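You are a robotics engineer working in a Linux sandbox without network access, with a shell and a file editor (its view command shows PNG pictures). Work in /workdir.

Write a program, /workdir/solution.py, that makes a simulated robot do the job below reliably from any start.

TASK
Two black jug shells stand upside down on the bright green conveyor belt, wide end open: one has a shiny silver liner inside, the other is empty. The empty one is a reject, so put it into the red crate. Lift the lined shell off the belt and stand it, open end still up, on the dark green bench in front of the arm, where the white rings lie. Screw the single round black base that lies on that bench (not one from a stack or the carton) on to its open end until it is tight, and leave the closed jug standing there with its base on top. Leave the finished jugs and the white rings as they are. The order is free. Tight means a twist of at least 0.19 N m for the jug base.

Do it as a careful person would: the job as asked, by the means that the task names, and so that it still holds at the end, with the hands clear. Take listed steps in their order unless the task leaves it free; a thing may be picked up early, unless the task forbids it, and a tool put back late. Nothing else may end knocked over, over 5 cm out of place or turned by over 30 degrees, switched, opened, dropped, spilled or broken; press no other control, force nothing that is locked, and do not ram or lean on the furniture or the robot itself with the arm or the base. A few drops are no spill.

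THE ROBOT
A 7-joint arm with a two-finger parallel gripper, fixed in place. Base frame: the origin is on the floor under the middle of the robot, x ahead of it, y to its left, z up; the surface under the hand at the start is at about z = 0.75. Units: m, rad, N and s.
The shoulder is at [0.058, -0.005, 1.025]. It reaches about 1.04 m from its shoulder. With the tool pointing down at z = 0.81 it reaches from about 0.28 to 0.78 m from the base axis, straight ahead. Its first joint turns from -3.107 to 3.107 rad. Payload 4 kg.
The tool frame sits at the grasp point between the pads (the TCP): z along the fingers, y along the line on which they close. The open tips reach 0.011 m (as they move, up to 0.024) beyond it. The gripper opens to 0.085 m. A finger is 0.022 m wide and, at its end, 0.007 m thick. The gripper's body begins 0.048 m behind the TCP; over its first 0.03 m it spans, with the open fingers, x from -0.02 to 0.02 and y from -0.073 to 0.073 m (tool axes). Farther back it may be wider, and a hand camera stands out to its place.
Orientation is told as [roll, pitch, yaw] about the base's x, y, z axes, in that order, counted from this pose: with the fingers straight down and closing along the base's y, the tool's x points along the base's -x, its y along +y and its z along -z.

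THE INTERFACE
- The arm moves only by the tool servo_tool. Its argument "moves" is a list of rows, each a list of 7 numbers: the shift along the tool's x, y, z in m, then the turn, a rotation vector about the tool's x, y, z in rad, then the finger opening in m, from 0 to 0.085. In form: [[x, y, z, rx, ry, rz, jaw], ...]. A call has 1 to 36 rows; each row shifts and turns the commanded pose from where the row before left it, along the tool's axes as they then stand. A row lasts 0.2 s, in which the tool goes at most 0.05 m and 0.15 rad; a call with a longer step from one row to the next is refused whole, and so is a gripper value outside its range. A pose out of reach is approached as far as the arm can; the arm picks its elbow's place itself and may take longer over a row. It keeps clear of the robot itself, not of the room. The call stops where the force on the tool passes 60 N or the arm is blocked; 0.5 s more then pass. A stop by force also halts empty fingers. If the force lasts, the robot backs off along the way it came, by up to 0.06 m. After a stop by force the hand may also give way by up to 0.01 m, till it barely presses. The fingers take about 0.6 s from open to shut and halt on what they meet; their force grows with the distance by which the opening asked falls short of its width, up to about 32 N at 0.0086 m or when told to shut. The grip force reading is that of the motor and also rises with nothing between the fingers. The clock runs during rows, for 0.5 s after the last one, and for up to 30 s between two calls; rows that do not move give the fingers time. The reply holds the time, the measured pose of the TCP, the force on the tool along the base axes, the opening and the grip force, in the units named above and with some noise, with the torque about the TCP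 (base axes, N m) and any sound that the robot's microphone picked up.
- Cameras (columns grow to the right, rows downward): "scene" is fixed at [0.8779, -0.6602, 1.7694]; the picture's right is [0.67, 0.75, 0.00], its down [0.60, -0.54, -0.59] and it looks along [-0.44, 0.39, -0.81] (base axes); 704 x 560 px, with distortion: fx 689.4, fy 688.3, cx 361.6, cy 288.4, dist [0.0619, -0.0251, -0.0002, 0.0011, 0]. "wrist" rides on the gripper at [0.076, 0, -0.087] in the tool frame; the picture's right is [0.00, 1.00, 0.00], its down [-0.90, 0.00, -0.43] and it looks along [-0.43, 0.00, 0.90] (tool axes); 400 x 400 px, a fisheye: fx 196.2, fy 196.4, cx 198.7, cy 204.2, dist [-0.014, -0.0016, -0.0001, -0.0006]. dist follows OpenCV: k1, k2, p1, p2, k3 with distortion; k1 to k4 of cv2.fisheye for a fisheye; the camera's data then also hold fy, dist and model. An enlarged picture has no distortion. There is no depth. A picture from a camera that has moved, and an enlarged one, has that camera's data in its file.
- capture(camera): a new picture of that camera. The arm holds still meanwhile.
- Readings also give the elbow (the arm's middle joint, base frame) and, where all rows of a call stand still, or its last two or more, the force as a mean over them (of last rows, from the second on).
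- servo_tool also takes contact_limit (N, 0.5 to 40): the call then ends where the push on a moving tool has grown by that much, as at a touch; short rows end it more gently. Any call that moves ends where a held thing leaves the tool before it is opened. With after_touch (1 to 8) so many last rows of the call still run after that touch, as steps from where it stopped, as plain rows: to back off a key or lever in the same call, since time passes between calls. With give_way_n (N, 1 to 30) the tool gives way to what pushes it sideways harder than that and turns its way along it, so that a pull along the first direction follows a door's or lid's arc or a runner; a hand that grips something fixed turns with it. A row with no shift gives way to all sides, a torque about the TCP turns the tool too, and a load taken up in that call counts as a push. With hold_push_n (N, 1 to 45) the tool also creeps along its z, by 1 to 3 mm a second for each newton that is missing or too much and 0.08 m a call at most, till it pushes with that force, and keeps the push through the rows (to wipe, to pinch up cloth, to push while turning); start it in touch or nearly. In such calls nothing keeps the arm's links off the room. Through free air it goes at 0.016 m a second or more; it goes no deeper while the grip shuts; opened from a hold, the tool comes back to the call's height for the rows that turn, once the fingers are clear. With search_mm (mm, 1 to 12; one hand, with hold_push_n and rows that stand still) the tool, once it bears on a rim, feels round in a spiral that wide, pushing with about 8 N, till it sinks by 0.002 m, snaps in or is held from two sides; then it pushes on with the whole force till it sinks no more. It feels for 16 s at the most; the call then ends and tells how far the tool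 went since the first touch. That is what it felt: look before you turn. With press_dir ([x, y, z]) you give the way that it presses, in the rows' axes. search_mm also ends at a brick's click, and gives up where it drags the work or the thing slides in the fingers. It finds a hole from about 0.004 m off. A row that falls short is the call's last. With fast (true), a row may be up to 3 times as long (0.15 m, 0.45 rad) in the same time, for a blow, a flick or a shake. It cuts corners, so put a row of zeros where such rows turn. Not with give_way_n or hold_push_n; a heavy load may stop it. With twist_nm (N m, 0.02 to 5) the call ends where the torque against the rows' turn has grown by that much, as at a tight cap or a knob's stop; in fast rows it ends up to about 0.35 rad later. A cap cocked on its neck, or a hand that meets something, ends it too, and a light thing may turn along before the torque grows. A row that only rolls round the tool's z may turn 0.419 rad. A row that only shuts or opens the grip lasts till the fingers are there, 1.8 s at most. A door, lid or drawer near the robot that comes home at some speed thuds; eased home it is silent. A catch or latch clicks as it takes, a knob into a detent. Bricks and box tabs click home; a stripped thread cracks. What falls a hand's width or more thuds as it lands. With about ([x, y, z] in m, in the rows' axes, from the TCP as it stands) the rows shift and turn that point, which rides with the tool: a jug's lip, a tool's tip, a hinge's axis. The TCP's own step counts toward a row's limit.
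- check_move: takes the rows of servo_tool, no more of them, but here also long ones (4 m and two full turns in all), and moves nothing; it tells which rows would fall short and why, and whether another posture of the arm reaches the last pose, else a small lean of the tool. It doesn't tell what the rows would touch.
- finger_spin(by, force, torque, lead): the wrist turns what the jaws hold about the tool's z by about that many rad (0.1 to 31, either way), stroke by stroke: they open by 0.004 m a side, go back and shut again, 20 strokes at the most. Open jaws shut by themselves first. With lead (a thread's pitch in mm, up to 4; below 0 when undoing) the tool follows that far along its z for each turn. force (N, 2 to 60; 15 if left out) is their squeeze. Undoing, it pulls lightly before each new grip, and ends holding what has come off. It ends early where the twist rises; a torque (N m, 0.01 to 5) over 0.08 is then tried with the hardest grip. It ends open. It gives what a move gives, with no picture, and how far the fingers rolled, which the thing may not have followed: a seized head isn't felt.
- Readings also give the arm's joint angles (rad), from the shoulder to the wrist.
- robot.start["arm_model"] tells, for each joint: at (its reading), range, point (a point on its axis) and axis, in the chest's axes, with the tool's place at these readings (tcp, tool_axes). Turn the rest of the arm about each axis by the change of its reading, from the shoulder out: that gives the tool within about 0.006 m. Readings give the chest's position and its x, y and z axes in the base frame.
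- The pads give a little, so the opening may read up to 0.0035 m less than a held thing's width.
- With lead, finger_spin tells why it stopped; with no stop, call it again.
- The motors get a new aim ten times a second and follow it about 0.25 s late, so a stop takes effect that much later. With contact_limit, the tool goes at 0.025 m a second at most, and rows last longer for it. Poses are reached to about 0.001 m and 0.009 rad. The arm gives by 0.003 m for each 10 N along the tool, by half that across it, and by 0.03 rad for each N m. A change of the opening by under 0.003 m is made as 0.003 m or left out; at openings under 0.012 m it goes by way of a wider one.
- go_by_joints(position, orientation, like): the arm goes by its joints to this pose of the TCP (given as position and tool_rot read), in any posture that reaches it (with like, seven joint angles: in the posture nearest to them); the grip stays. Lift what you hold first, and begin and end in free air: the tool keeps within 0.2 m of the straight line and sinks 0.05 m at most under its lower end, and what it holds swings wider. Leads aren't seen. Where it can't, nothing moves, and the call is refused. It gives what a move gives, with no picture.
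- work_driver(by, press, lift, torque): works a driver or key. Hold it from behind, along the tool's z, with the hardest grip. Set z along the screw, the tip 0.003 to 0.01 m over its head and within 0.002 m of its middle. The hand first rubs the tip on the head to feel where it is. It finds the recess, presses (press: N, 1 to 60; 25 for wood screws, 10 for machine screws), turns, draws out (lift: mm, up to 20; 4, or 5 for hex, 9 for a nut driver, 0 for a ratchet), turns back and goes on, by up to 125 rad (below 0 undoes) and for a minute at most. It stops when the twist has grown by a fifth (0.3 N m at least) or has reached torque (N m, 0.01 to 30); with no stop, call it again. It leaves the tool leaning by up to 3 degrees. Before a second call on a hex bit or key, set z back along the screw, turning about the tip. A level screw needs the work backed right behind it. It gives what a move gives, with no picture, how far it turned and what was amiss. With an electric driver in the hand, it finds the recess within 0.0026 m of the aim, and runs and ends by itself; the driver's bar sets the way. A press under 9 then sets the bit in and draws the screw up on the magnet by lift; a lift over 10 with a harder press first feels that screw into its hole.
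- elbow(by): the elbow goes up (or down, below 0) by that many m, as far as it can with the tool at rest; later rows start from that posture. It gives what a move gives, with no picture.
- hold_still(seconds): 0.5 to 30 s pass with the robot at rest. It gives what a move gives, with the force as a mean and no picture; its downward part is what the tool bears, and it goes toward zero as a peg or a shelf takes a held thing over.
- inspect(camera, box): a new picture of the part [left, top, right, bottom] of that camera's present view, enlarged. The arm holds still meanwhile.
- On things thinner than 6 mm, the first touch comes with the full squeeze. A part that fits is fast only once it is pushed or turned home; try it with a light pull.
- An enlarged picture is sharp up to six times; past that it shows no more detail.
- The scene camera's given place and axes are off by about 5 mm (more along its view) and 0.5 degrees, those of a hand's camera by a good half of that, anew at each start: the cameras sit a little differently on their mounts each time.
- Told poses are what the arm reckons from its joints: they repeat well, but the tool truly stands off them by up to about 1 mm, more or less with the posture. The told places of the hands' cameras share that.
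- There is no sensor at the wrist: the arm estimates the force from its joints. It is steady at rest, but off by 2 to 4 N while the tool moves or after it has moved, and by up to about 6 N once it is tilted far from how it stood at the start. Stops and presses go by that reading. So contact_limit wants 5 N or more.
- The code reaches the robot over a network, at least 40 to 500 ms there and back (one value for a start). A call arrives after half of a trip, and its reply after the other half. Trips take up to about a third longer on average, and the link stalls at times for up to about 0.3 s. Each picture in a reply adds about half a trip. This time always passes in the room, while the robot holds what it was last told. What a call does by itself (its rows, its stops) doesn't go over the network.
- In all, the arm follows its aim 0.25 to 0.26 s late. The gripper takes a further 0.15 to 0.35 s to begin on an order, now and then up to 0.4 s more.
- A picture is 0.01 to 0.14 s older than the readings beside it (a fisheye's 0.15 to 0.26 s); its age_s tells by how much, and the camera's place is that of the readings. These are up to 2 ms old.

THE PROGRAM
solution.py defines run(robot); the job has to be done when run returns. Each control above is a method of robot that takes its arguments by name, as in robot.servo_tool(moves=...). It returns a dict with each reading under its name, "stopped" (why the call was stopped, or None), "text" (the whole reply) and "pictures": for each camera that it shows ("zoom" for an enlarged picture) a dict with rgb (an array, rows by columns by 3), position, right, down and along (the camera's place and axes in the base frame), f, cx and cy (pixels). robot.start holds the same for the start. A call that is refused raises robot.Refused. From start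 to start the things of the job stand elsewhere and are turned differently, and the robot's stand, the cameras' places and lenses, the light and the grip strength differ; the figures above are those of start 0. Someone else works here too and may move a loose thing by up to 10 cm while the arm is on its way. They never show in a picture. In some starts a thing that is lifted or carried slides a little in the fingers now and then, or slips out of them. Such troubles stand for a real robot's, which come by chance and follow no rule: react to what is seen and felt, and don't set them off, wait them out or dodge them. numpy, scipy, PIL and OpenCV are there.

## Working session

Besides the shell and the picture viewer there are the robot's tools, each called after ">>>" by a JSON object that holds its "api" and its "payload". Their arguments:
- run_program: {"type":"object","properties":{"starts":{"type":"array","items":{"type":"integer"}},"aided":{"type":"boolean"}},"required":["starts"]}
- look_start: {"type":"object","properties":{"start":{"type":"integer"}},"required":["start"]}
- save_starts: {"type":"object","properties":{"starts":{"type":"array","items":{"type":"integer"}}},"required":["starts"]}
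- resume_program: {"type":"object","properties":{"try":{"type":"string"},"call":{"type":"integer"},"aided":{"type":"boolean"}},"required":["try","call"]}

Start 0 reads:
time_s: 0.0
position: [0.2763, -0.2548, 1.192]
tool_rot: [0.0, 0.0, 0.0]
ft_force: [0.0, 0.0, 0.0]
wrist_torque: [0.0, 0.0, 0.0]
opening: 0.0852
finger_force: 0.1
joint angles: [-0.468, 0.052, 0.44, 1.342, -0.023, 1.752, -2.239]
elbow: [0.0791, -0.0161, 1.4451]
chest position: [0.0001, -0.0, 1.0247]
chest axes: [[1.0, 0.0002, 0.0], [-0.0002, 1.0, 0.0], [0.0, 0.0, 1.0]]
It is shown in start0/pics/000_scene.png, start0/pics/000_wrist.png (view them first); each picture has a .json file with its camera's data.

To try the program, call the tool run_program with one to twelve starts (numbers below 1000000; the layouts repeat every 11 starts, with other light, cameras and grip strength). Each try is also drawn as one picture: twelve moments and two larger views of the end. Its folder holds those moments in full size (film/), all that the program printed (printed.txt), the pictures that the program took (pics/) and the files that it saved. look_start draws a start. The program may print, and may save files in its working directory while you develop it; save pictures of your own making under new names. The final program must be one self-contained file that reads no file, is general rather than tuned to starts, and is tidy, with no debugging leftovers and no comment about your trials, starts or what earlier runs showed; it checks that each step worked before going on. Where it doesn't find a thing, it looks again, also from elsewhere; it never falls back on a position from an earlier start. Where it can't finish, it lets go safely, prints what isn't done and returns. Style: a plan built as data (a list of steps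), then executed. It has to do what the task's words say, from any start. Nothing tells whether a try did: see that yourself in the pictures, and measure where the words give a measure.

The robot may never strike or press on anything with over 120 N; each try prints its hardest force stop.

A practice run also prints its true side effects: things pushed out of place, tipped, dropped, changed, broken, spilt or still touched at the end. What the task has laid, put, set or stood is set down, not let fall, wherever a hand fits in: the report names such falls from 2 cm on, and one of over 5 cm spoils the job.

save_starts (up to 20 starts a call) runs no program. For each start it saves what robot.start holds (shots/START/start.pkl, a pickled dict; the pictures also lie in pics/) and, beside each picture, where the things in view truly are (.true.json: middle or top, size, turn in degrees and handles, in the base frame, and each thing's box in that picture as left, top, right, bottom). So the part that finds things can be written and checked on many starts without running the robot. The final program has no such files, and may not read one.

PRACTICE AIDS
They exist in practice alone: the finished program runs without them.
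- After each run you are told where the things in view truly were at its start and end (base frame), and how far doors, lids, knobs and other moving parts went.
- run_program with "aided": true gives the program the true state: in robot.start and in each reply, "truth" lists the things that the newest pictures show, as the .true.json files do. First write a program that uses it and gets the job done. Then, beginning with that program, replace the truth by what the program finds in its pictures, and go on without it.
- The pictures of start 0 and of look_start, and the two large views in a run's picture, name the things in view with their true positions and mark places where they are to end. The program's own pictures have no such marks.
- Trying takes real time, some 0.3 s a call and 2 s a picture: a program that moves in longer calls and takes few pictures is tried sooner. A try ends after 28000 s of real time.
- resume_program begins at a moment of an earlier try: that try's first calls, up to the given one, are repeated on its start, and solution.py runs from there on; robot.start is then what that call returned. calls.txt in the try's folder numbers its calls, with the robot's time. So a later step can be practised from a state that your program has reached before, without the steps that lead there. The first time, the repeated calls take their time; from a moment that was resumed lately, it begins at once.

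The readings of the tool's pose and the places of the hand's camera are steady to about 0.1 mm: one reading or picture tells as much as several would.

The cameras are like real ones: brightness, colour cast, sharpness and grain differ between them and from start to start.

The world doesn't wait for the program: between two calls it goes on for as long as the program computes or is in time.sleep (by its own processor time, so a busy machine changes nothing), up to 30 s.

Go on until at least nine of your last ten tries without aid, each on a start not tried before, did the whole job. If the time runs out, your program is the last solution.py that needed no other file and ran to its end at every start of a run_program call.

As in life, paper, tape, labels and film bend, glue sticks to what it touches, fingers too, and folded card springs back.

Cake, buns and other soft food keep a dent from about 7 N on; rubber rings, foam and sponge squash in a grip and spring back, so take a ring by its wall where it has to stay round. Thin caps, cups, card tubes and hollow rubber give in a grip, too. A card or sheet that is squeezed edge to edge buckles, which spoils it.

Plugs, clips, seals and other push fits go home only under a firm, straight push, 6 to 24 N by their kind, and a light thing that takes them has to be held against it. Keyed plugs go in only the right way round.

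```bash
cd /workdir; ls -laR . | head -50; cat start0/pics/*.json; nproc; free -g; python3 -c "import cv2, scipy, numpy; print(cv2.__version__, scipy.__version__, numpy.__version__)"
```

```text
.:
total 16
drwxr-xr-x  4 agent agent 4096 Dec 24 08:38 .
drwxr-xr-x 22 root  root  4096 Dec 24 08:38 ..
drwxr-xr-x  2 agent agent 4096 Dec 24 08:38 pics
drwxr-xr-x  3 agent agent 4096 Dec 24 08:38 start0

./pics:
total 8
drwxr-xr-x 2 agent agent 4096 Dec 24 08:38 .
drwxr-xr-x 4 agent agent 4096 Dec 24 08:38 ..

./start0:
total 12
drwxr-xr-x 3 agent agent 4096 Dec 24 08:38 .
drwxr-xr-x 4 agent agent 4096 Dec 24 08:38 ..
drwxr-xr-x 2 agent agent 4096 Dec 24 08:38 pics

./start0/pics:
total 744
drwxr-xr-x 2 agent agent   4096 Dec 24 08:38 .
drwxr-xr-x 3 agent agent   4096 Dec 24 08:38 ..
-rw-r--r-- 1 agent agent    277 Jan  1  1970 000_scene.json
-rw-r--r-- 1 agent agent 490595 Jan  1  1970 000_scene.png
-rw-r--r-- 1 agent agent    274 Jan  1  1970 000_wrist.json
-rw-r--r-- 1 agent agent 253758 Jan  1  1970 000_wrist.png
{"position": [0.8779, -0.6602, 1.7694], "right": [0.6661, 0.7459, 0.0], "down": [0.6019, -0.5375, -0.5907], "along": [-0.4406, 0.3934, -0.8069], "f": 689.4, "cx": 361.6, "cy": 288.4, "fy": 688.3, "dist": [0.0619, -0.0251, -0.0002, 0.0011, 0], "model": "radial", "age_s": 0.115}{"position": [0.1994, -0.2551, 1.2781], "right": [0.0007, 1.0, 0.0006], "down": [0.9025, -0.0009, 0.4306], "along": [0.4306, 0.0002, -0.9025], "f": 196.2, "cx": 198.7, "cy": 204.2, "fy": 196.4, "dist": [-0.014, -0.0016, -0.0001, -0.0006], "model": "fisheye", "age_s": 0.196}2
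               total        used        free      shared  buff/cache   available
Mem:               3           0           3           0           0           3
Swap:              0           0           0
4.12.0 1.16.1 2.3.5
```

View /workdir/start0/pics/000_scene.png

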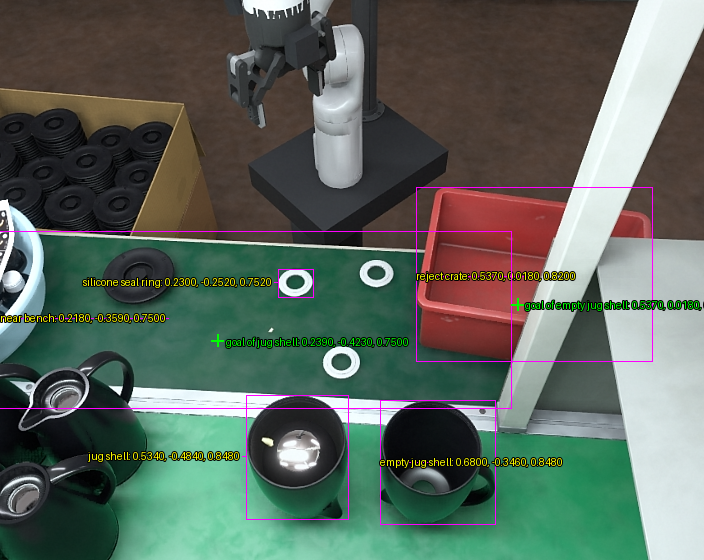

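View /workdir/start0/pics/000_wrist.png

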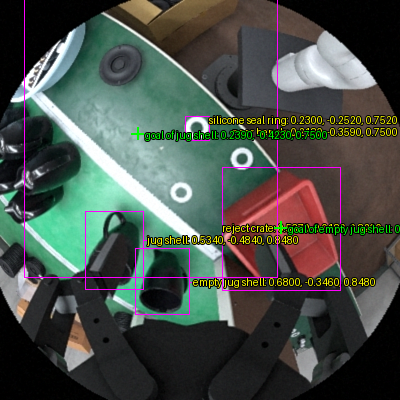

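>>> {"api": "save_starts", "payload": {"starts": [0,1,2,3,4,5,6,7,8,9,10,11,12,13,14,15,16,17,18,19]}}

```text
shots/0: start.pkl, pics/000_scene.true.json, pics/000_wrist.true.json
shots/1: start.pkl, pics/000_scene.true.json, pics/000_wrist.true.json
shots/2: start.pkl, pics/000_scene.true.json, pics/000_wrist.true.json
shots/3: start.pkl, pics/000_scene.true.json, pics/000_wrist.true.json
shots/4: start.pkl, pics/000_scene.true.json, pics/000_wrist.true.json
shots/5: start.pkl, pics/000_scene.true.json, pics/000_wrist.true.json
shots/6: start.pkl, pics/000_scene.true.json, pics/000_wrist.true.json
shots/7: start.pkl, pics/000_scene.true.json, pics/000_wrist.true.json
shots/8: start.pkl, pics/000_scene.true.json, pics/000_wrist.true.json
shots/9: start.pkl, pics/000_scene.true.json, pics/000_wrist.true.json
shots/10: start.pkl, pics/000_scene.true.json, pics/000_wrist.true.json
shots/11: start.pkl, pics/000_scene.true.json, pics/000_wrist.true.json
shots/12: start.pkl, pics/000_scene.true.json, pics/000_wrist.true.json
shots/13: start.pkl, pics/000_scene.true.json, pics/000_wrist.true.json
shots/14: start.pkl, pics/000_scene.true.json, pics/000_wrist.true.json
shots/15: start.pkl, pics/000_scene.true.json, pics/000_wrist.true.json
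shots/16: start.pkl, pics/000_scene.true.json, pics/000_wrist.true.json
shots/17: start.pkl, pics/000_scene.true.json, pics/000_wrist.true.json
shots/18: start.pkl, pics/000_scene.true.json, pics/000_wrist.true.json
shots/19: start.pkl, pics/000_scene.true.json, pics/000_wrist.true.json
```

```bash
cd /workdir; ls shots/0 shots/0/pics; cat shots/0/pics/000_scene.true.json; echo; cat shots/0/pics/000_wrist.true.json; python3 -c "
import pickle
d=pickle.load(open('shots/0/start.pkl','rb'))
for k,v in d.items():
    if k!='pictures': print(k,':',v)
for k,v in d['pictures'].items():
    print(k,{a:b for a,b in v.items() if a!='rgb'})
"
```

```text
shots/0:
pics
start.pkl

shots/0/pics:
000_scene.json
000_scene.png
000_scene.true.json
000_wrist.json
000_wrist.png
000_wrist.true.json
{"time_s": 0.0, "things": [{"name": "empty jug shell", "centre": [0.68, -0.346, 0.848], "size": [0.161, 0.129, 0.19], "yaw": -135.0, "tilt": 0, "foot_top_z": [0.753, 0.943], "handles": [[0.733, -0.292, 0.815]], "box": [380, 400, 495, 524]}, {"name": "reject crate", "centre": [0.537, 0.018, 0.82], "size": [0.36, 0.26, 0.14], "yaw": -142.0, "tilt": 0, "foot_top_z": [0.75, 0.89], "box": [416, 187, 652, 361]}, {"name": "jug shell", "centre": [0.534, -0.484, 0.848], "size": [0.161, 0.129, 0.19], "yaw": 15.0, "tilt": 0, "foot_top_z": [0.753, 0.943], "handles": [[0.461, -0.504, 0.815]], "box": [246, 395, 348, 519]}, {"name": "near bench", "top": [0.218, -0.359, 0.75], "size": [0.6, 0.3], "yaw": -135.0, "box": [-1, 231, 511, 408]}, {"name": "silicone seal ring", "centre": [0.23, -0.252, 0.752], "size": [0.063, 0.063, 0.005], "yaw": -135.0, "tilt": 0, "foot_top_z": [0.75, 0.755], "box": [278, 269, 313, 297]}]}
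{"time_s": 0.0, "things": [{"name": "empty jug shell", "centre": [0.68, -0.346, 0.848], "size": [0.161, 0.129, 0.19], "yaw": -135.0, "tilt": 0, "foot_top_z": [0.753, 0.943], "handles": [[0.733, -0.292, 0.815]], "box": [135, 248, 189, 314]}, {"name": "reject crate", "centre": [0.537, 0.018, 0.82], "size": [0.36, 0.26, 0.14], "yaw": -142.0, "tilt": 0, "foot_top_z": [0.75, 0.89], "box": [222, 167, 340, 290]}, {"name": "jug shell", "centre": [0.534, -0.484, 0.848], "size": [0.161, 0.129, 0.19], "yaw": 15.0, "tilt": 0, "foot_top_z": [0.753, 0.943], "handles": [[0.461, -0.504, 0.815]], "box": [85, 211, 143, 289]}, {"name": "near bench", "top": [0.218, -0.359, 0.75], "size": [0.6, 0.3], "yaw": -135.0, "box": [24, -10, 277, 277]}, {"name": "silicone seal ring", "centre": [0.23, -0.252, 0.752], "size": [0.063, 0.063, 0.005], "yaw": -135.0, "tilt": 0, "foot_top_z": [0.75, 0.755], "box": [185, 116, 209, 140]}]}stopped : None
text : time_s: 0.0
position: [0.2763, -0.2548, 1.192]
tool_rot: [0.0, 0.0, 0.0]
ft_force: [0.0, 0.0, 0.0]
wrist_torque: [0.0, 0.0, 0.0]
opening: 0.0852
finger_force: 0.1
joint angles: [-0.468, 0.052, 0.44, 1.342, -0.023, 1.752, -2.239]
elbow: [0.0791, -0.0161, 1.4451]
chest position: [0.0001, -0.0, 1.0247]
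chest axes: [[1.0, 0.0002, 0.0], [-0.0002, 1.0, 0.0], [0.0, 0.0, 1.0]]
time_s : 0.0
position : [0.2763, -0.2548, 1.192]
tool_rot : [0.0, 0.0, 0.0]
ft_force : [0.0, 0.0, 0.0]
wrist_torque : [0.0, 0.0, 0.0]
opening : 0.0852
finger_force : 0.1
joint angles : [-0.468, 0.052, 0.44, 1.342, -0.023, 1.752, -2.239]
elbow : [0.0791, -0.0161, 1.4451]
chest position : [0.0001, -0.0, 1.0247]
chest axes : [[1.0, 0.0002, 0.0], [-0.0002, 1.0, 0.0], [0.0, 0.0, 1.0]]
arm_model : {'at': [-0.46722, 0.05201, 0.43947, 1.34233, -0.02269, 1.75161, -2.23996], 'range': [[-3.05433, 3.05433], [-2.19911, 2.19911], [-3.05433, 3.05433], [0.03491, 2.53073], [-3.05433, 3.05433], [-2.04204, 2.04204], [-3.05433, 3.05433]], 'point': [[0.06, 0.0, -0.1284], [0.0576, -0.0048, 0.0], [0.0645, -0.0154, 0.2101], [0.0793, -0.0164, 0.42], [0.2114, -0.1734, 0.4575], [0.2761, -0.255, 0.4766], [0.2763, -0.255, 0.3091]], 'axis': [[0.0, 0.0, 1.0], [0.4505, 0.8928, 0.0], [-0.0465, 0.0234, -0.9986], [0.787, 0.6165, -0.0222], [-0.6097, 0.7718, -0.1803], [0.7847, 0.6199, 0.0002], [-0.0004, 0.0002, 1.0]], 'slides': [False, False, False, False, False, False, False], 'tcp': [0.2764, -0.255, 0.1671], 'tool_axes': [[-1.0, 0.0005, -0.0004], [0.0005, 1.0, -0.0002], [0.0004, -0.0002, -1.0]]}
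scene {'position': array([ 0.8779, -0.6602,  1.7694]), 'right': array([0.6661, 0.7459, 0.    ]), 'down': array([ 0.6019, -0.5375, -0.5907]), 'along': array([-0.4406,  0.3934, -0.8069]), 'f': 689.4, 'cx': 361.6, 'cy': 288.4, 'fy': 688.3, 'dist': array([ 0.0619, -0.0251, -0.0002,  0.0011,  0.    ]), 'model': 'radial', 'age_s': 0.115}
wrist {'position': array([ 0.1994, -0.2551,  1.2781]), 'right': array([7.e-04, 1.e+00, 6.e-04]), 'down': array([ 9.025e-01, -9.000e-04,  4.306e-01]), 'along': array([ 4.306e-01,  2.000e-04, -9.025e-01]), 'f': 196.2, 'cx': 198.7, 'cy': 204.2, 'fy': 196.4, 'dist': array([-0.014 , -0.0016, -0.0001, -0.0006]), 'model': 'fisheye', 'age_s': 0.196}
```

```bash
cd /workdir; mkdir -p dev; python3 -c "
import pickle, numpy as np, cv2
ims=[]
for i in range(12):
    d=pickle.load(open(f'shots/{i}/start.pkl','rb'))
    im=d['pictures']['scene']['rgb'].copy()
    cv2.putText(im,str(i),(10,40),0,1.2,(255,255,0),2)
    ims.append(im)
for k in range(2):
    s=ims[k*6:k*6+6]
    m=np.vstack([np.hstack(s[:3]),np.hstack(s[3:])])
    cv2.imwrite(f'dev/m{k}.png',m[:,:,::-1])
"
```

```text
(no output)
```

View /workdir/dev/m0.png

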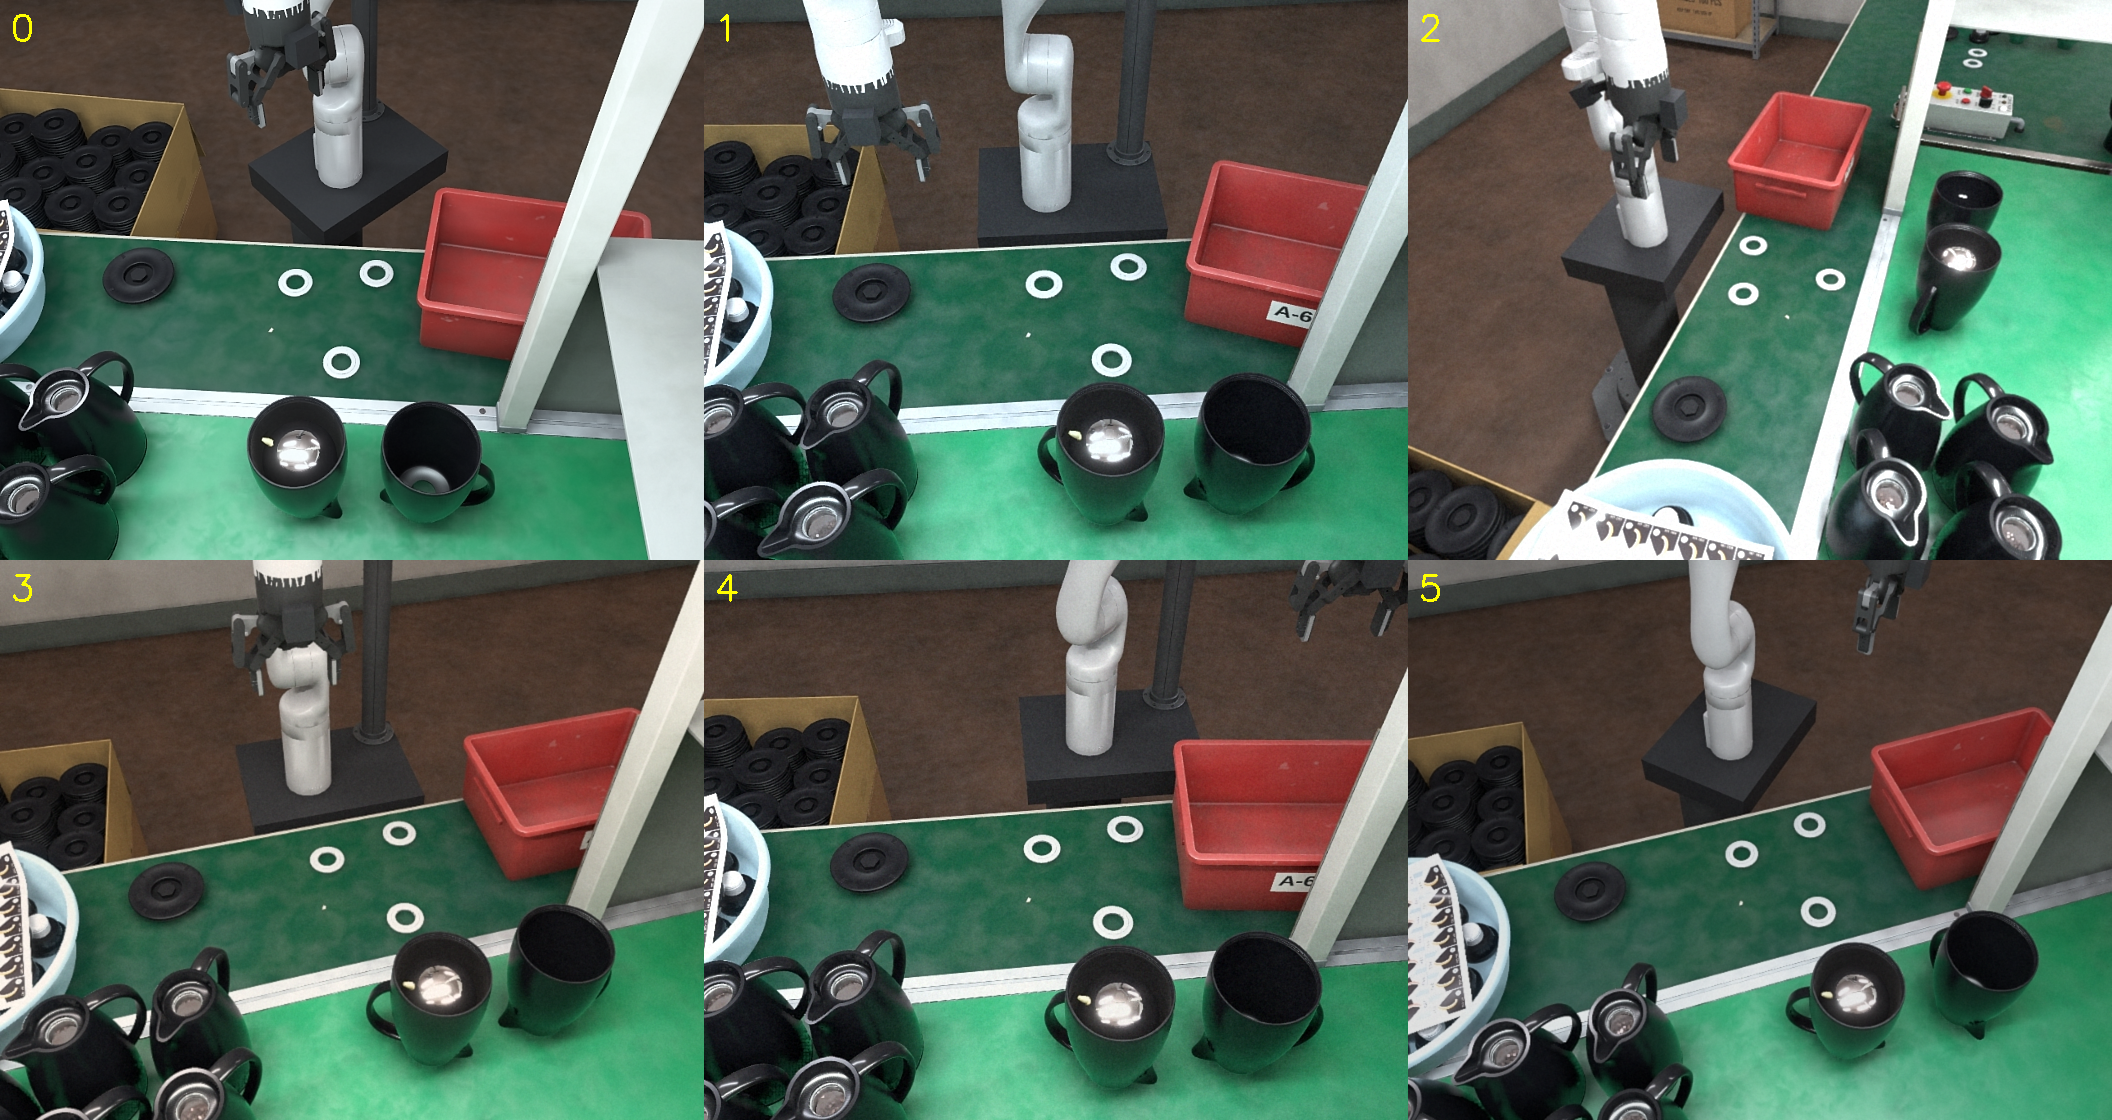

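View /workdir/dev/m1.png

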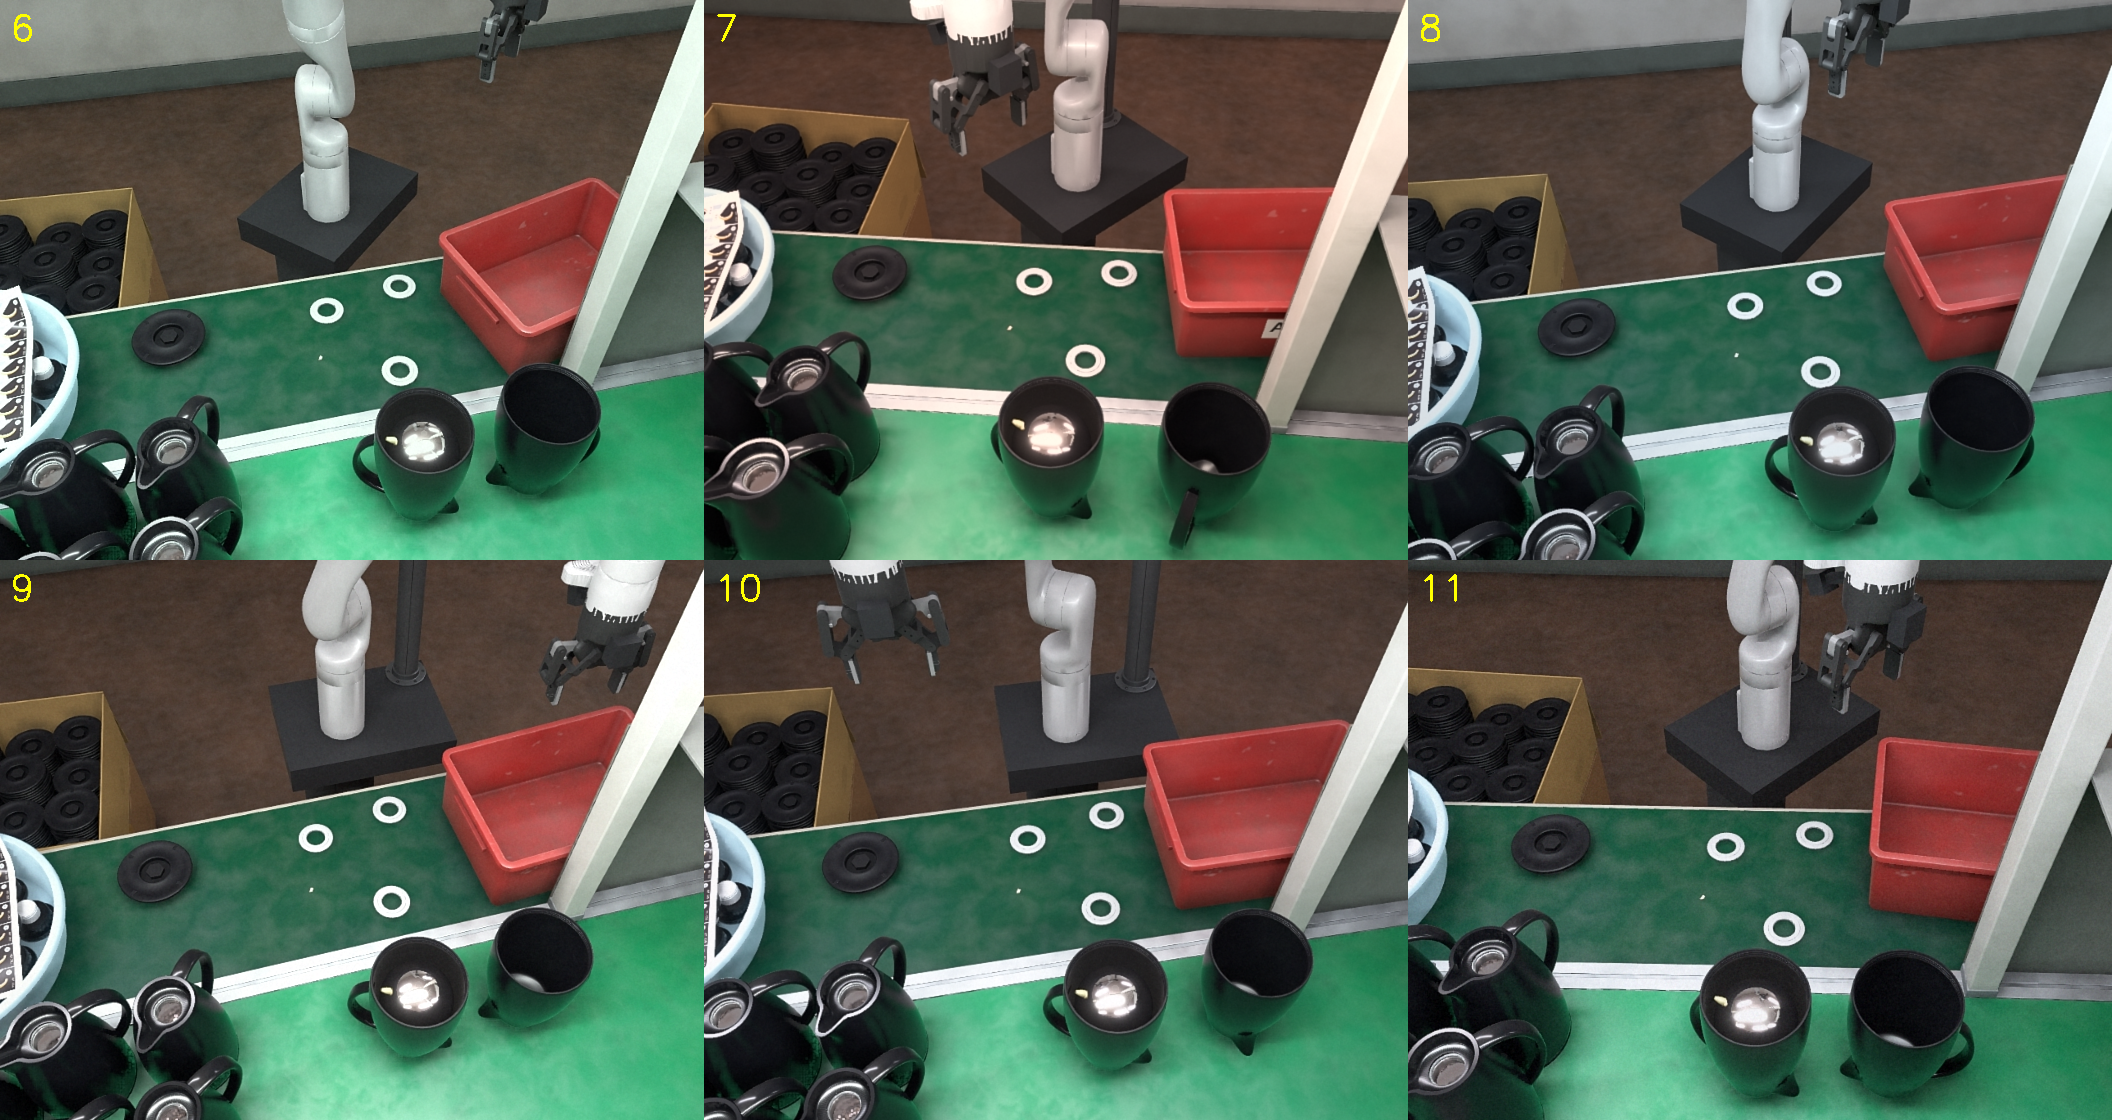

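```bash
cd /workdir; python3 -c "
import json,pickle
for i in range(20):
    d=pickle.load(open(f'shots/{i}/start.pkl','rb'))
    print(i,d['position'],d['tool_rot'],d['joint angles'],d['chest position'],d['pictures']['scene']['position'],d['pictures']['scene']['along'])
    seen={}
    for c in ('scene','wrist'):
        for t in json.load(open(f'shots/{i}/pics/000_{c}.true.json'))['things']:
            seen[t['name']]=t
    for n,t in seen.items():
        print('   ',n,t.get('centre',t.get('top')),t['size'],t['yaw'],t.get('foot_top_z'),t.get('handles'))
"
```

```text
0 [0.2763, -0.2548, 1.192] [0.0, 0.0, 0.0] [-0.468, 0.052, 0.44, 1.342, -0.023, 1.752, -2.239] [0.0001, -0.0, 1.0247] [ 0.8779 -0.6602  1.7694] [-0.4406  0.3934 -0.8069]
    empty jug shell [0.68, -0.346, 0.848] [0.161, 0.129, 0.19] -135.0 [0.753, 0.943] [[0.733, -0.292, 0.815]]
    reject crate [0.537, 0.018, 0.82] [0.36, 0.26, 0.14] -142.0 [0.75, 0.89] None
    jug shell [0.534, -0.484, 0.848] [0.161, 0.129, 0.19] 15.0 [0.753, 0.943] [[0.461, -0.504, 0.815]]
    near bench [0.218, -0.359, 0.75] [0.6, 0.3] -135.0 None None
    silicone seal ring [0.23, -0.252, 0.752] [0.063, 0.063, 0.005] -135.0 [0.75, 0.755] None
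1 [0.4017, -0.2083, 1.1056] [0.0, 0.0, 0.0] [-0.12, 0.216, 0.557, 1.447, -0.115, 1.511, -2.468] [-0.0001, -0.0002, 1.0249] [ 1.115  -0.0278  1.7141] [-0.6421  0.0416 -0.7655]
    empty jug shell [0.675, 0.236, 0.848] [0.161, 0.129, 0.19] -90.0 [0.753, 0.943] [[0.675, 0.311, 0.815]]
    reject crate [0.332, 0.404, 0.82] [0.36, 0.26, 0.14] 69.0 [0.75, 0.89] None
    jug shell [0.67, 0.035, 0.848] [0.161, 0.129, 0.19] 60.0 [0.753, 0.943] [[0.632, -0.031, 0.815]]
    near bench [0.358, -0.1, 0.75] [0.6, 0.3] -90.0 None None
    silicone seal ring [0.29, -0.015, 0.752] [0.063, 0.063, 0.005] -90.0 [0.75, 0.755] None
    vacuum jug [0.756, -0.262, 0.855] [0.161, 0.129, 0.19] -53.0 [0.76, 0.95] [[0.71, -0.201, 0.888]]
    vacuum jug's liner [0.63, -0.415, 0.847] [0.1, 0.1, 0.151] 105.0 [0.772, 0.923] None
    jug base [0.632, -0.268, 0.761] [0.129, 0.123, 0.017] -31.0 [0.753, 0.77] NoneTraceback (most recent call last):
  File "<string>", line 11, in <module>
    print('   ',n,t.get('centre',t.get('top')),t['size'],t['yaw'],t.get('foot_top_z'),t.get('handles'))
                                               ~^^^^^^^^
KeyError: 'size'
```

```bash
cd /workdir; python3 -c "
import json,pickle
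for i in range(20):
    d=pickle.load(open(f'shots/{i}/start.pkl','rb'))
    print(i,d['position'],d['tool_rot'],d['joint angles'],d['chest position'],d['pictures']['scene']['position'],d['pictures']['scene']['along'],d['pictures']['scene']['f'])
    seen={}
    for c in ('scene','wrist'):
        for t in json.load(open(f'shots/{i}/pics/000_{c}.true.json'))['things']:
            t.pop('box',None)
            seen[json.dumps(t)]=t
    if i<12:
      for n,t in seen.items():
        print('   ',*t.values())
"
```

```text
0 [0.2763, -0.2548, 1.192] [0.0, 0.0, 0.0] [-0.468, 0.052, 0.44, 1.342, -0.023, 1.752, -2.239] [0.0001, -0.0, 1.0247] [ 0.8779 -0.6602  1.7694] [-0.4406  0.3934 -0.8069] 689.4
    empty jug shell [0.68, -0.346, 0.848] [0.161, 0.129, 0.19] -135.0 0 [0.753, 0.943] [[0.733, -0.292, 0.815]]
    reject crate [0.537, 0.018, 0.82] [0.36, 0.26, 0.14] -142.0 0 [0.75, 0.89]
    jug shell [0.534, -0.484, 0.848] [0.161, 0.129, 0.19] 15.0 0 [0.753, 0.943] [[0.461, -0.504, 0.815]]
    near bench [0.218, -0.359, 0.75] [0.6, 0.3] -135.0
    silicone seal ring [0.23, -0.252, 0.752] [0.063, 0.063, 0.005] -135.0 0 [0.75, 0.755]
1 [0.4017, -0.2083, 1.1056] [0.0, 0.0, 0.0] [-0.12, 0.216, 0.557, 1.447, -0.115, 1.511, -2.468] [-0.0001, -0.0002, 1.0249] [ 1.115  -0.0278  1.7141] [-0.6421  0.0416 -0.7655] 748.6
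    empty jug shell [0.675, 0.236, 0.848] [0.161, 0.129, 0.19] -90.0 0 [0.753, 0.943] [[0.675, 0.311, 0.815]]
    reject crate [0.332, 0.404, 0.82] [0.36, 0.26, 0.14] 69.0 0 [0.75, 0.89]
    jug shell [0.67, 0.035, 0.848] [0.161, 0.129, 0.19] 60.0 0 [0.753, 0.943] [[0.632, -0.031, 0.815]]
    near bench [0.358, -0.1, 0.75] [0.6, 0.3] -90.0
    silicone seal ring [0.632, -0.268, 0.925] [0.063, 0.063, 0.005] 68.0 0 [0.923, 0.928]
    vacuum jug [0.618, -0.26, 0.855] [0.161, 0.129, 0.19] -31.0 180 [0.76, 0.95] [[0.553, -0.221, 0.888]]
    vacuum jug's liner [0.632, -0.268, 0.847] [0.1, 0.1, 0.151] 68.0 0 [0.772, 0.923]
    silicone seal ring [0.63, -0.415, 0.925] [0.063, 0.063, 0.005] 105.0 0 [0.923, 0.928]
    jug base [0.298, -0.3, 0.758] [0.129, 0.123, 0.017] -90.0 0 [0.75, 0.767]
    pressure screw [0.298, -0.3, 0.758] turns [0.0, 0.0, -1.0] [0.298, -0.3, 0.75] 0.0 [0.0, 900.0]
    vacuum jug [0.623, -0.4, 0.855] [0.161, 0.129, 0.19] -63.0 180 [0.76, 0.95] [[0.588, -0.333, 0.888]]
    vacuum jug's liner [0.63, -0.415, 0.847] [0.1, 0.1, 0.151] 105.0 0 [0.772, 0.923]
    silicone seal ring [0.765, -0.274, 0.925] [0.063, 0.063, 0.005] -6.0 0 [0.923, 0.928]
    silicone seal ring [0.29, -0.015, 0.752] [0.063, 0.063, 0.005] -90.0 0 [0.75, 0.755]
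    jug base [0.632, -0.268, 0.761] [0.129, 0.123, 0.017] -31.0 180 [0.753, 0.77]
    vacuum jug [0.756, -0.262, 0.855] [0.161, 0.129, 0.19] -53.0 180 [0.76, 0.95] [[0.71, -0.201, 0.888]]
2 [0.2743, -0.2581, 1.131] [-0.002, 0.0, 0.0] [-0.836, 0.047, 0.047, 1.538, -0.002, 1.555, -2.257] [-0.0001, -0.0001, 1.0248] [ 0.6141 -0.8018  1.561 ] [-0.2162  0.65   -0.7286] 526.0
    empty jug shell [0.725, 0.136, 0.848] [0.161, 0.129, 0.19] -90.0 0 [0.753, 0.943] [[0.725, 0.211, 0.815]]
    reject crate [0.346, 0.302, 0.82] [0.36, 0.26, 0.14] 89.0 0 [0.75, 0.89]
    jug shell [0.72, -0.065, 0.848] [0.161, 0.129, 0.19] 60.0 0 [0.753, 0.943] [[0.682, -0.131, 0.815]]
    near bench [0.408, -0.2, 0.75] [0.6, 0.3] -90.0
    jug base [0.348, -0.4, 0.758] [0.129, 0.123, 0.017] -90.0 0 [0.75, 0.767]
    pressure screw [0.348, -0.4, 0.758] turns [0.0, 0.0, -1.0] [0.348, -0.4, 0.75] 0.0 [0.0, 900.0]
    silicone seal ring [0.34, -0.115, 0.752] [0.063, 0.063, 0.005] -90.0 0 [0.75, 0.755]
3 [0.3713, -0.0613, 1.1951] [0.0, -0.002, 0.0] [0.01, 0.014, 0.216, 1.368, -0.003, 1.758, -2.937] [0.0001, -0.0, 1.0247] [ 1.1033 -0.1795  1.6927] [-0.6509  0.1759 -0.7385] 688.6
    empty jug shell [0.675, 0.236, 0.848] [0.161, 0.129, 0.19] -90.0 0 [0.753, 0.943] [[0.675, 0.311, 0.815]]
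    reject crate [0.305, 0.45, 0.82] [0.36, 0.26, 0.14] 90.0 0 [0.75, 0.89]
    jug shell [0.67, 0.035, 0.848] [0.161, 0.129, 0.19] 60.0 0 [0.753, 0.943] [[0.632, -0.031, 0.815]]
    near bench [0.358, -0.1, 0.75] [0.6, 0.3] -90.0
    silicone seal ring [0.632, -0.268, 0.925] [0.063, 0.063, 0.005] 68.0 0 [0.923, 0.928]
4 [0.3748, 0.2661, 1.1688] [0.0, 0.0, 0.0] [0.672, 0.244, -0.037, 1.183, 0.009, 1.714, 2.435] [-0.0001, 0.0, 1.0248] [ 1.1366 -0.1546  1.6769] [-0.6463  0.0637 -0.7604] 722.8
    empty jug shell [0.725, 0.136, 0.848] [0.161, 0.129, 0.19] -90.0 0 [0.753, 0.943] [[0.725, 0.211, 0.815]]
    reject crate [0.392, 0.277, 0.82] [0.36, 0.26, 0.14] 83.0 0 [0.75, 0.89]
    jug shell [0.72, -0.065, 0.848] [0.161, 0.129, 0.19] 60.0 0 [0.753, 0.943] [[0.682, -0.131, 0.815]]
    near bench [0.408, -0.2, 0.75] [0.6, 0.3] -90.0
5 [0.3698, -0.0689, 1.1825] [0.0, 0.0, 0.0] [-0.012, 0.01, 0.215, 1.412, -0.002, 1.719, -2.915] [-0.0, -0.0, 1.0249] [ 0.6287 -0.8682  1.7662] [-0.2871  0.5186 -0.8054] 654.8
    empty jug shell [0.678, -0.335, 0.848] [0.161, 0.129, 0.19] -39.0 0 [0.753, 0.943] [[0.619, -0.287, 0.815]]
    reject crate [0.586, 0.031, 0.82] [0.36, 0.26, 0.14] 47.0 0 [0.75, 0.89]
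    jug shell [0.534, -0.484, 0.848] [0.161, 0.129, 0.19] 15.0 0 [0.753, 0.943] [[0.461, -0.504, 0.815]]
    near bench [0.218, -0.359, 0.75] [0.6, 0.3] -135.0
    silicone seal ring [0.313, -0.126, 0.752] [0.063, 0.063, 0.005] -115.0 0 [0.75, 0.755]
6 [0.3717, 0.0602, 1.1449] [0.002, 0.0, 0.0] [2.019, -0.44, 1.257, 1.562, 0.421, 1.709, 2.41] [-0.0001, 0.0001, 1.0247] [ 0.7296 -0.901   1.6887] [-0.3678  0.5754 -0.7305] 663.8
    empty jug shell [0.68, -0.346, 0.848] [0.161, 0.129, 0.19] -135.0 0 [0.753, 0.943] [[0.733, -0.292, 0.815]]
    reject crate [0.565, -0.008, 0.82] [0.36, 0.26, 0.14] 60.0 0 [0.75, 0.89]
    jug shell [0.534, -0.484, 0.848] [0.161, 0.129, 0.19] 15.0 0 [0.753, 0.943] [[0.461, -0.504, 0.815]]
    near bench [0.218, -0.359, 0.75] [0.6, 0.3] -135.0
    silicone seal ring [0.313, -0.126, 0.752] [0.063, 0.063, 0.005] -115.0 0 [0.75, 0.755]
7 [0.2673, -0.3396, 1.1344] [-0.002, -0.002, 0.004] [-0.738, 0.199, 0.374, 1.361, -0.073, 1.593, -2.035] [-0.0, 0.0001, 1.0248] [ 0.9027 -0.7628  1.7035] [-0.4921  0.4324 -0.7556] 726.9
    empty jug shell [0.689, -0.353, 0.848] [0.161, 0.129, 0.19] 113.0 0 [0.753, 0.943] [[0.719, -0.422, 0.815]]
    reject crate [0.523, 0.021, 0.82] [0.36, 0.26, 0.14] 50.0 0 [0.75, 0.89]
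    jug shell [0.534, -0.484, 0.848] [0.161, 0.129, 0.19] 15.0 0 [0.753, 0.943] [[0.461, -0.504, 0.815]]
    near bench [0.218, -0.359, 0.75] [0.6, 0.3] -135.0
    silicone seal ring [0.293, -0.672, 0.925] [0.063, 0.063, 0.005] 23.0 0 [0.923, 0.928]
    silicone seal ring [0.23, -0.252, 0.752] [0.063, 0.063, 0.005] -135.0 0 [0.75, 0.755]
    silicone seal ring [0.414, -0.297, 0.752] [0.063, 0.063, 0.005] -95.0 0 [0.75, 0.755]
    jug shell's liner [0.549, -0.48, 0.855] [0.1, 0.1, 0.151] -145.0 180 [0.78, 0.931]
    vacuum jug [0.289, -0.656, 0.855] [0.161, 0.129, 0.19] -76.0 180 [0.76, 0.95] [[0.27, -0.583, 0.888]]
    silicone seal ring [0.313, -0.126, 0.752] [0.063, 0.063, 0.005] -115.0 0 [0.75, 0.755]
    vacuum jug's liner [0.293, -0.672, 0.847] [0.1, 0.1, 0.151] 23.0 0 [0.772, 0.923]
8 [0.3199, -0.1982, 1.1969] [0.0, 0.0, 0.0] [-0.105, 0.033, 0.585, 1.347, -0.019, 1.766, -2.457] [-0.0, 0.0, 1.0249] [ 0.7125 -0.9397  1.6598] [-0.3962  0.5648 -0.7239] 713.1
    empty jug shell [0.644, -0.381, 0.848] [0.161, 0.129, 0.19] -135.0 0 [0.753, 0.943] [[0.698, -0.328, 0.815]]
    reject crate [0.536, -0.013, 0.82] [0.36, 0.26, 0.14] -132.0 0 [0.75, 0.89]
    jug shell [0.498, -0.52, 0.848] [0.161, 0.129, 0.19] 15.0 0 [0.753, 0.943] [[0.426, -0.539, 0.815]]
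    near bench [0.183, -0.395, 0.75] [0.6, 0.3] -135.0
    silicone seal ring [0.277, -0.162, 0.752] [0.063, 0.063, 0.005] -115.0 0 [0.75, 0.755]
9 [0.4145, 0.2787, 1.0811] [0.0, 0.0, 0.002] [0.588, 0.339, -0.112, 1.333, 0.038, 1.471, 2.445] [0.0001, 0.0001, 1.0249] [ 1.0494 -0.2131  1.749 ] [-0.5503  0.1412 -0.8229] 675.4
    empty jug shell [0.725, 0.136, 0.848] [0.161, 0.129, 0.19] -90.0 0 [0.753, 0.943] [[0.725, 0.211, 0.815]]
    reject crate [0.426, 0.304, 0.82] [0.36, 0.26, 0.14] -86.0 0 [0.75, 0.89]
    jug shell [0.72, -0.065, 0.848] [0.161, 0.129, 0.19] 60.0 0 [0.753, 0.943] [[0.682, -0.131, 0.815]]
    near bench [0.408, -0.2, 0.75] [0.6, 0.3] -90.0
    silicone seal ring [0.31, 0.031, 0.752] [0.063, 0.063, 0.005] -70.0 0 [0.75, 0.755]
10 [0.3595, -0.2667, 1.1554] [0.0, 0.0, 0.0] [-0.529, 0.209, 0.269, 1.276, -0.056, 1.665, -2.354] [0.0001, -0.0, 1.0248] [ 1.0858 -0.171   1.7092] [-0.5909  0.1024 -0.8002] 697.4
    empty jug shell [0.698, 0.135, 0.848] [0.161, 0.129, 0.19] 2.0 0 [0.753, 0.943] [[0.623, 0.132, 0.815]]
    reject crate [0.41, 0.27, 0.82] [0.36, 0.26, 0.14] -90.0 0 [0.75, 0.89]
    jug shell [0.72, -0.065, 0.848] [0.161, 0.129, 0.19] 60.0 0 [0.753, 0.943] [[0.682, -0.131, 0.815]]
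    near bench [0.408, -0.2, 0.75] [0.6, 0.3] -90.0
    silicone seal ring [0.682, -0.368, 0.925] [0.063, 0.063, 0.005] 68.0 0 [0.923, 0.928]
    jug base [0.348, -0.4, 0.758] [0.129, 0.123, 0.017] -90.0 0 [0.75, 0.767]
    pressure screw [0.348, -0.4, 0.758] turns [0.0, 0.0, -1.0] [0.348, -0.4, 0.75] 0.0 [0.0, 900.0]
    silicone seal ring [0.34, -0.115, 0.752] [0.063, 0.063, 0.005] -90.0 0 [0.75, 0.755]
    vacuum jug [0.668, -0.36, 0.855] [0.161, 0.129, 0.19] -31.0 180 [0.76, 0.95] [[0.603, -0.321, 0.888]]
11 [0.4229, -0.1799, 1.1463] [0.0, -0.002, 0.0] [-0.159, 0.22, 0.41, 1.299, -0.089, 1.639, -2.587] [0.0001, -0.0001, 1.0248] [ 0.8743 -0.7791  1.6998] [-0.4772  0.4547 -0.752 ] 760.0
    empty jug shell [0.68, -0.346, 0.848] [0.161, 0.129, 0.19] -135.0 0 [0.753, 0.943] [[0.733, -0.292, 0.815]]
    reject crate [0.537, 0.018, 0.82] [0.36, 0.26, 0.14] -142.0 0 [0.75, 0.89]
    jug shell [0.534, -0.485, 0.848] [0.161, 0.129, 0.19] 15.0 0 [0.753, 0.943] [[0.461, -0.504, 0.815]]
    near bench [0.218, -0.359, 0.75] [0.6, 0.3] -135.0
    silicone seal ring [0.414, -0.297, 0.752] [0.063, 0.063, 0.005] -95.0 0 [0.75, 0.755]
    silicone seal ring [0.313, -0.126, 0.752] [0.063, 0.063, 0.005] -115.0 0 [0.75, 0.755]
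    jug shell's liner [0.549, -0.48, 0.855] [0.1, 0.1, 0.151] -145.0 180 [0.78, 0.931]
    silicone seal ring [0.23, -0.252, 0.752] [0.063, 0.063, 0.005] -135.0 0 [0.75, 0.755]
12 [0.376, -0.0108, 1.1985] [0.0, 0.0, 0.0] [1.96, -0.541, 1.15, 1.377, 0.532, 1.951, 2.485] [-0.0001, -0.0, 1.0249] [1.1077e+00 1.5000e-03 1.7284e+00] [-0.6345  0.0183 -0.7727] 745.1
13 [0.3761, -0.0087, 1.1788] [0.0, 0.0, 0.0] [1.869, -0.473, 1.213, 1.45, 0.459, 1.84, 2.576] [0.0001, -0.0001, 1.0247] [ 1.1648 -0.1795  1.6576] [-0.6728  0.107  -0.732 ] 698.4
14 [0.2824, 0.3596, 1.1021] [0.0, 0.0, 0.0] [1.068, 0.26, 0.075, 1.374, -0.019, 1.508, 2.149] [0.0, -0.0001, 1.0248] [ 0.4759 -0.7968  1.4707] [-0.15    0.8078 -0.5701] 556.3
15 [0.4673, 0.0208, 1.0809] [0.0, 0.0, 0.0] [-0.775, 0.593, -1.449, 1.452, 0.588, 1.602, 2.512] [-0.0001, 0.0001, 1.0247] [ 1.3637 -0.1916  1.9413] [-0.6539  0.0661 -0.7537] 760.0
16 [0.2009, -0.3181, 1.1562] [0.0, 0.0, 0.0] [-1.155, 0.08, 0.002, 1.421, 0.0, 1.639, -1.983] [-0.0001, -0.0, 1.0248] [0.2236 0.5117 1.649 ] [ 0.074  -0.6876 -0.7223] 533.3
17 [0.3606, -0.1072, 1.1715] [0.0, 0.0, 0.0] [-0.199, 0.012, 0.152, 1.447, -0.002, 1.684, -2.793] [-0.0, 0.0001, 1.025] [-0.2476 -0.8285  1.5189] [ 0.5438  0.5651 -0.6205] 588.0
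18 [0.0735, -0.3696, 1.1781] [0.0, 0.0, 0.0] [-1.21, 0.138, 0.403, 1.293, -0.054, 1.721, -1.543] [-0.0001, -0.0, 1.0249] [ 0.9194 -0.7011  1.7301] [-0.4742  0.4209 -0.7733] 690.2
19 [0.3401, -0.1619, 1.198] [0.0, 0.0, 0.0] [0.003, 0.024, 0.557, 1.351, -0.014, 1.77, -2.59] [-0.0, -0.0, 1.0248] [ 0.835  -0.8291  1.6828] [-0.475   0.4838 -0.735 ] 735.0
```

```bash
cd /workdir; cat > dev/mont.py <<'E'
import pickle, numpy as np, cv2, sys
cam=sys.argv[1]; out=sys.argv[2]; ids=[int(a) for a in sys.argv[3:]]
ims=[]
for i in ids:
    d=pickle.load(open(f'shots/{i}/start.pkl','rb'))
    im=d['pictures'][cam]['rgb'].copy()
    cv2.putText(im,str(i),(10,40),0,1.2,(255,255,0),2)
    ims.append(im)
n=3 if cam=='scene' else 4
while len(ims)%n: ims.append(ims[0]*0)
m=np.vstack([np.hstack(ims[k:k+n]) for k in range(0,len(ims),n)])
cv2.imwrite(out,m[:,:,::-1])
E
python3 dev/mont.py scene dev/m0.png 13 14 15 16 17 18; python3 dev/mont.py wrist dev/m1.png 0 1 2 3 4 5 6 7 8 9 10 14; grep -o '{"name": "pressure screw[^}]*}' shots/2/pics/*.json
```

```text
shots/2/pics/000_scene.true.json:{"name": "pressure screw", "centre": [0.348, -0.4, 0.758], "moves": "turns", "axis": [0.0, 0.0, -1.0], "pivot": [0.348, -0.4, 0.75], "now": 0.0, "shut_open": [0.0, 900.0], "box": [272, 399, 291, 417]}
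shots/2/pics/000_wrist.true.json:{"name": "pressure screw", "centre": [0.348, -0.4, 0.758], "moves": "turns", "axis": [0.0, 0.0, -1.0], "pivot": [0.348, -0.4, 0.75], "now": 0.0, "shut_open": [0.0, 900.0], "box": [137, 175, 149, 186]}
```

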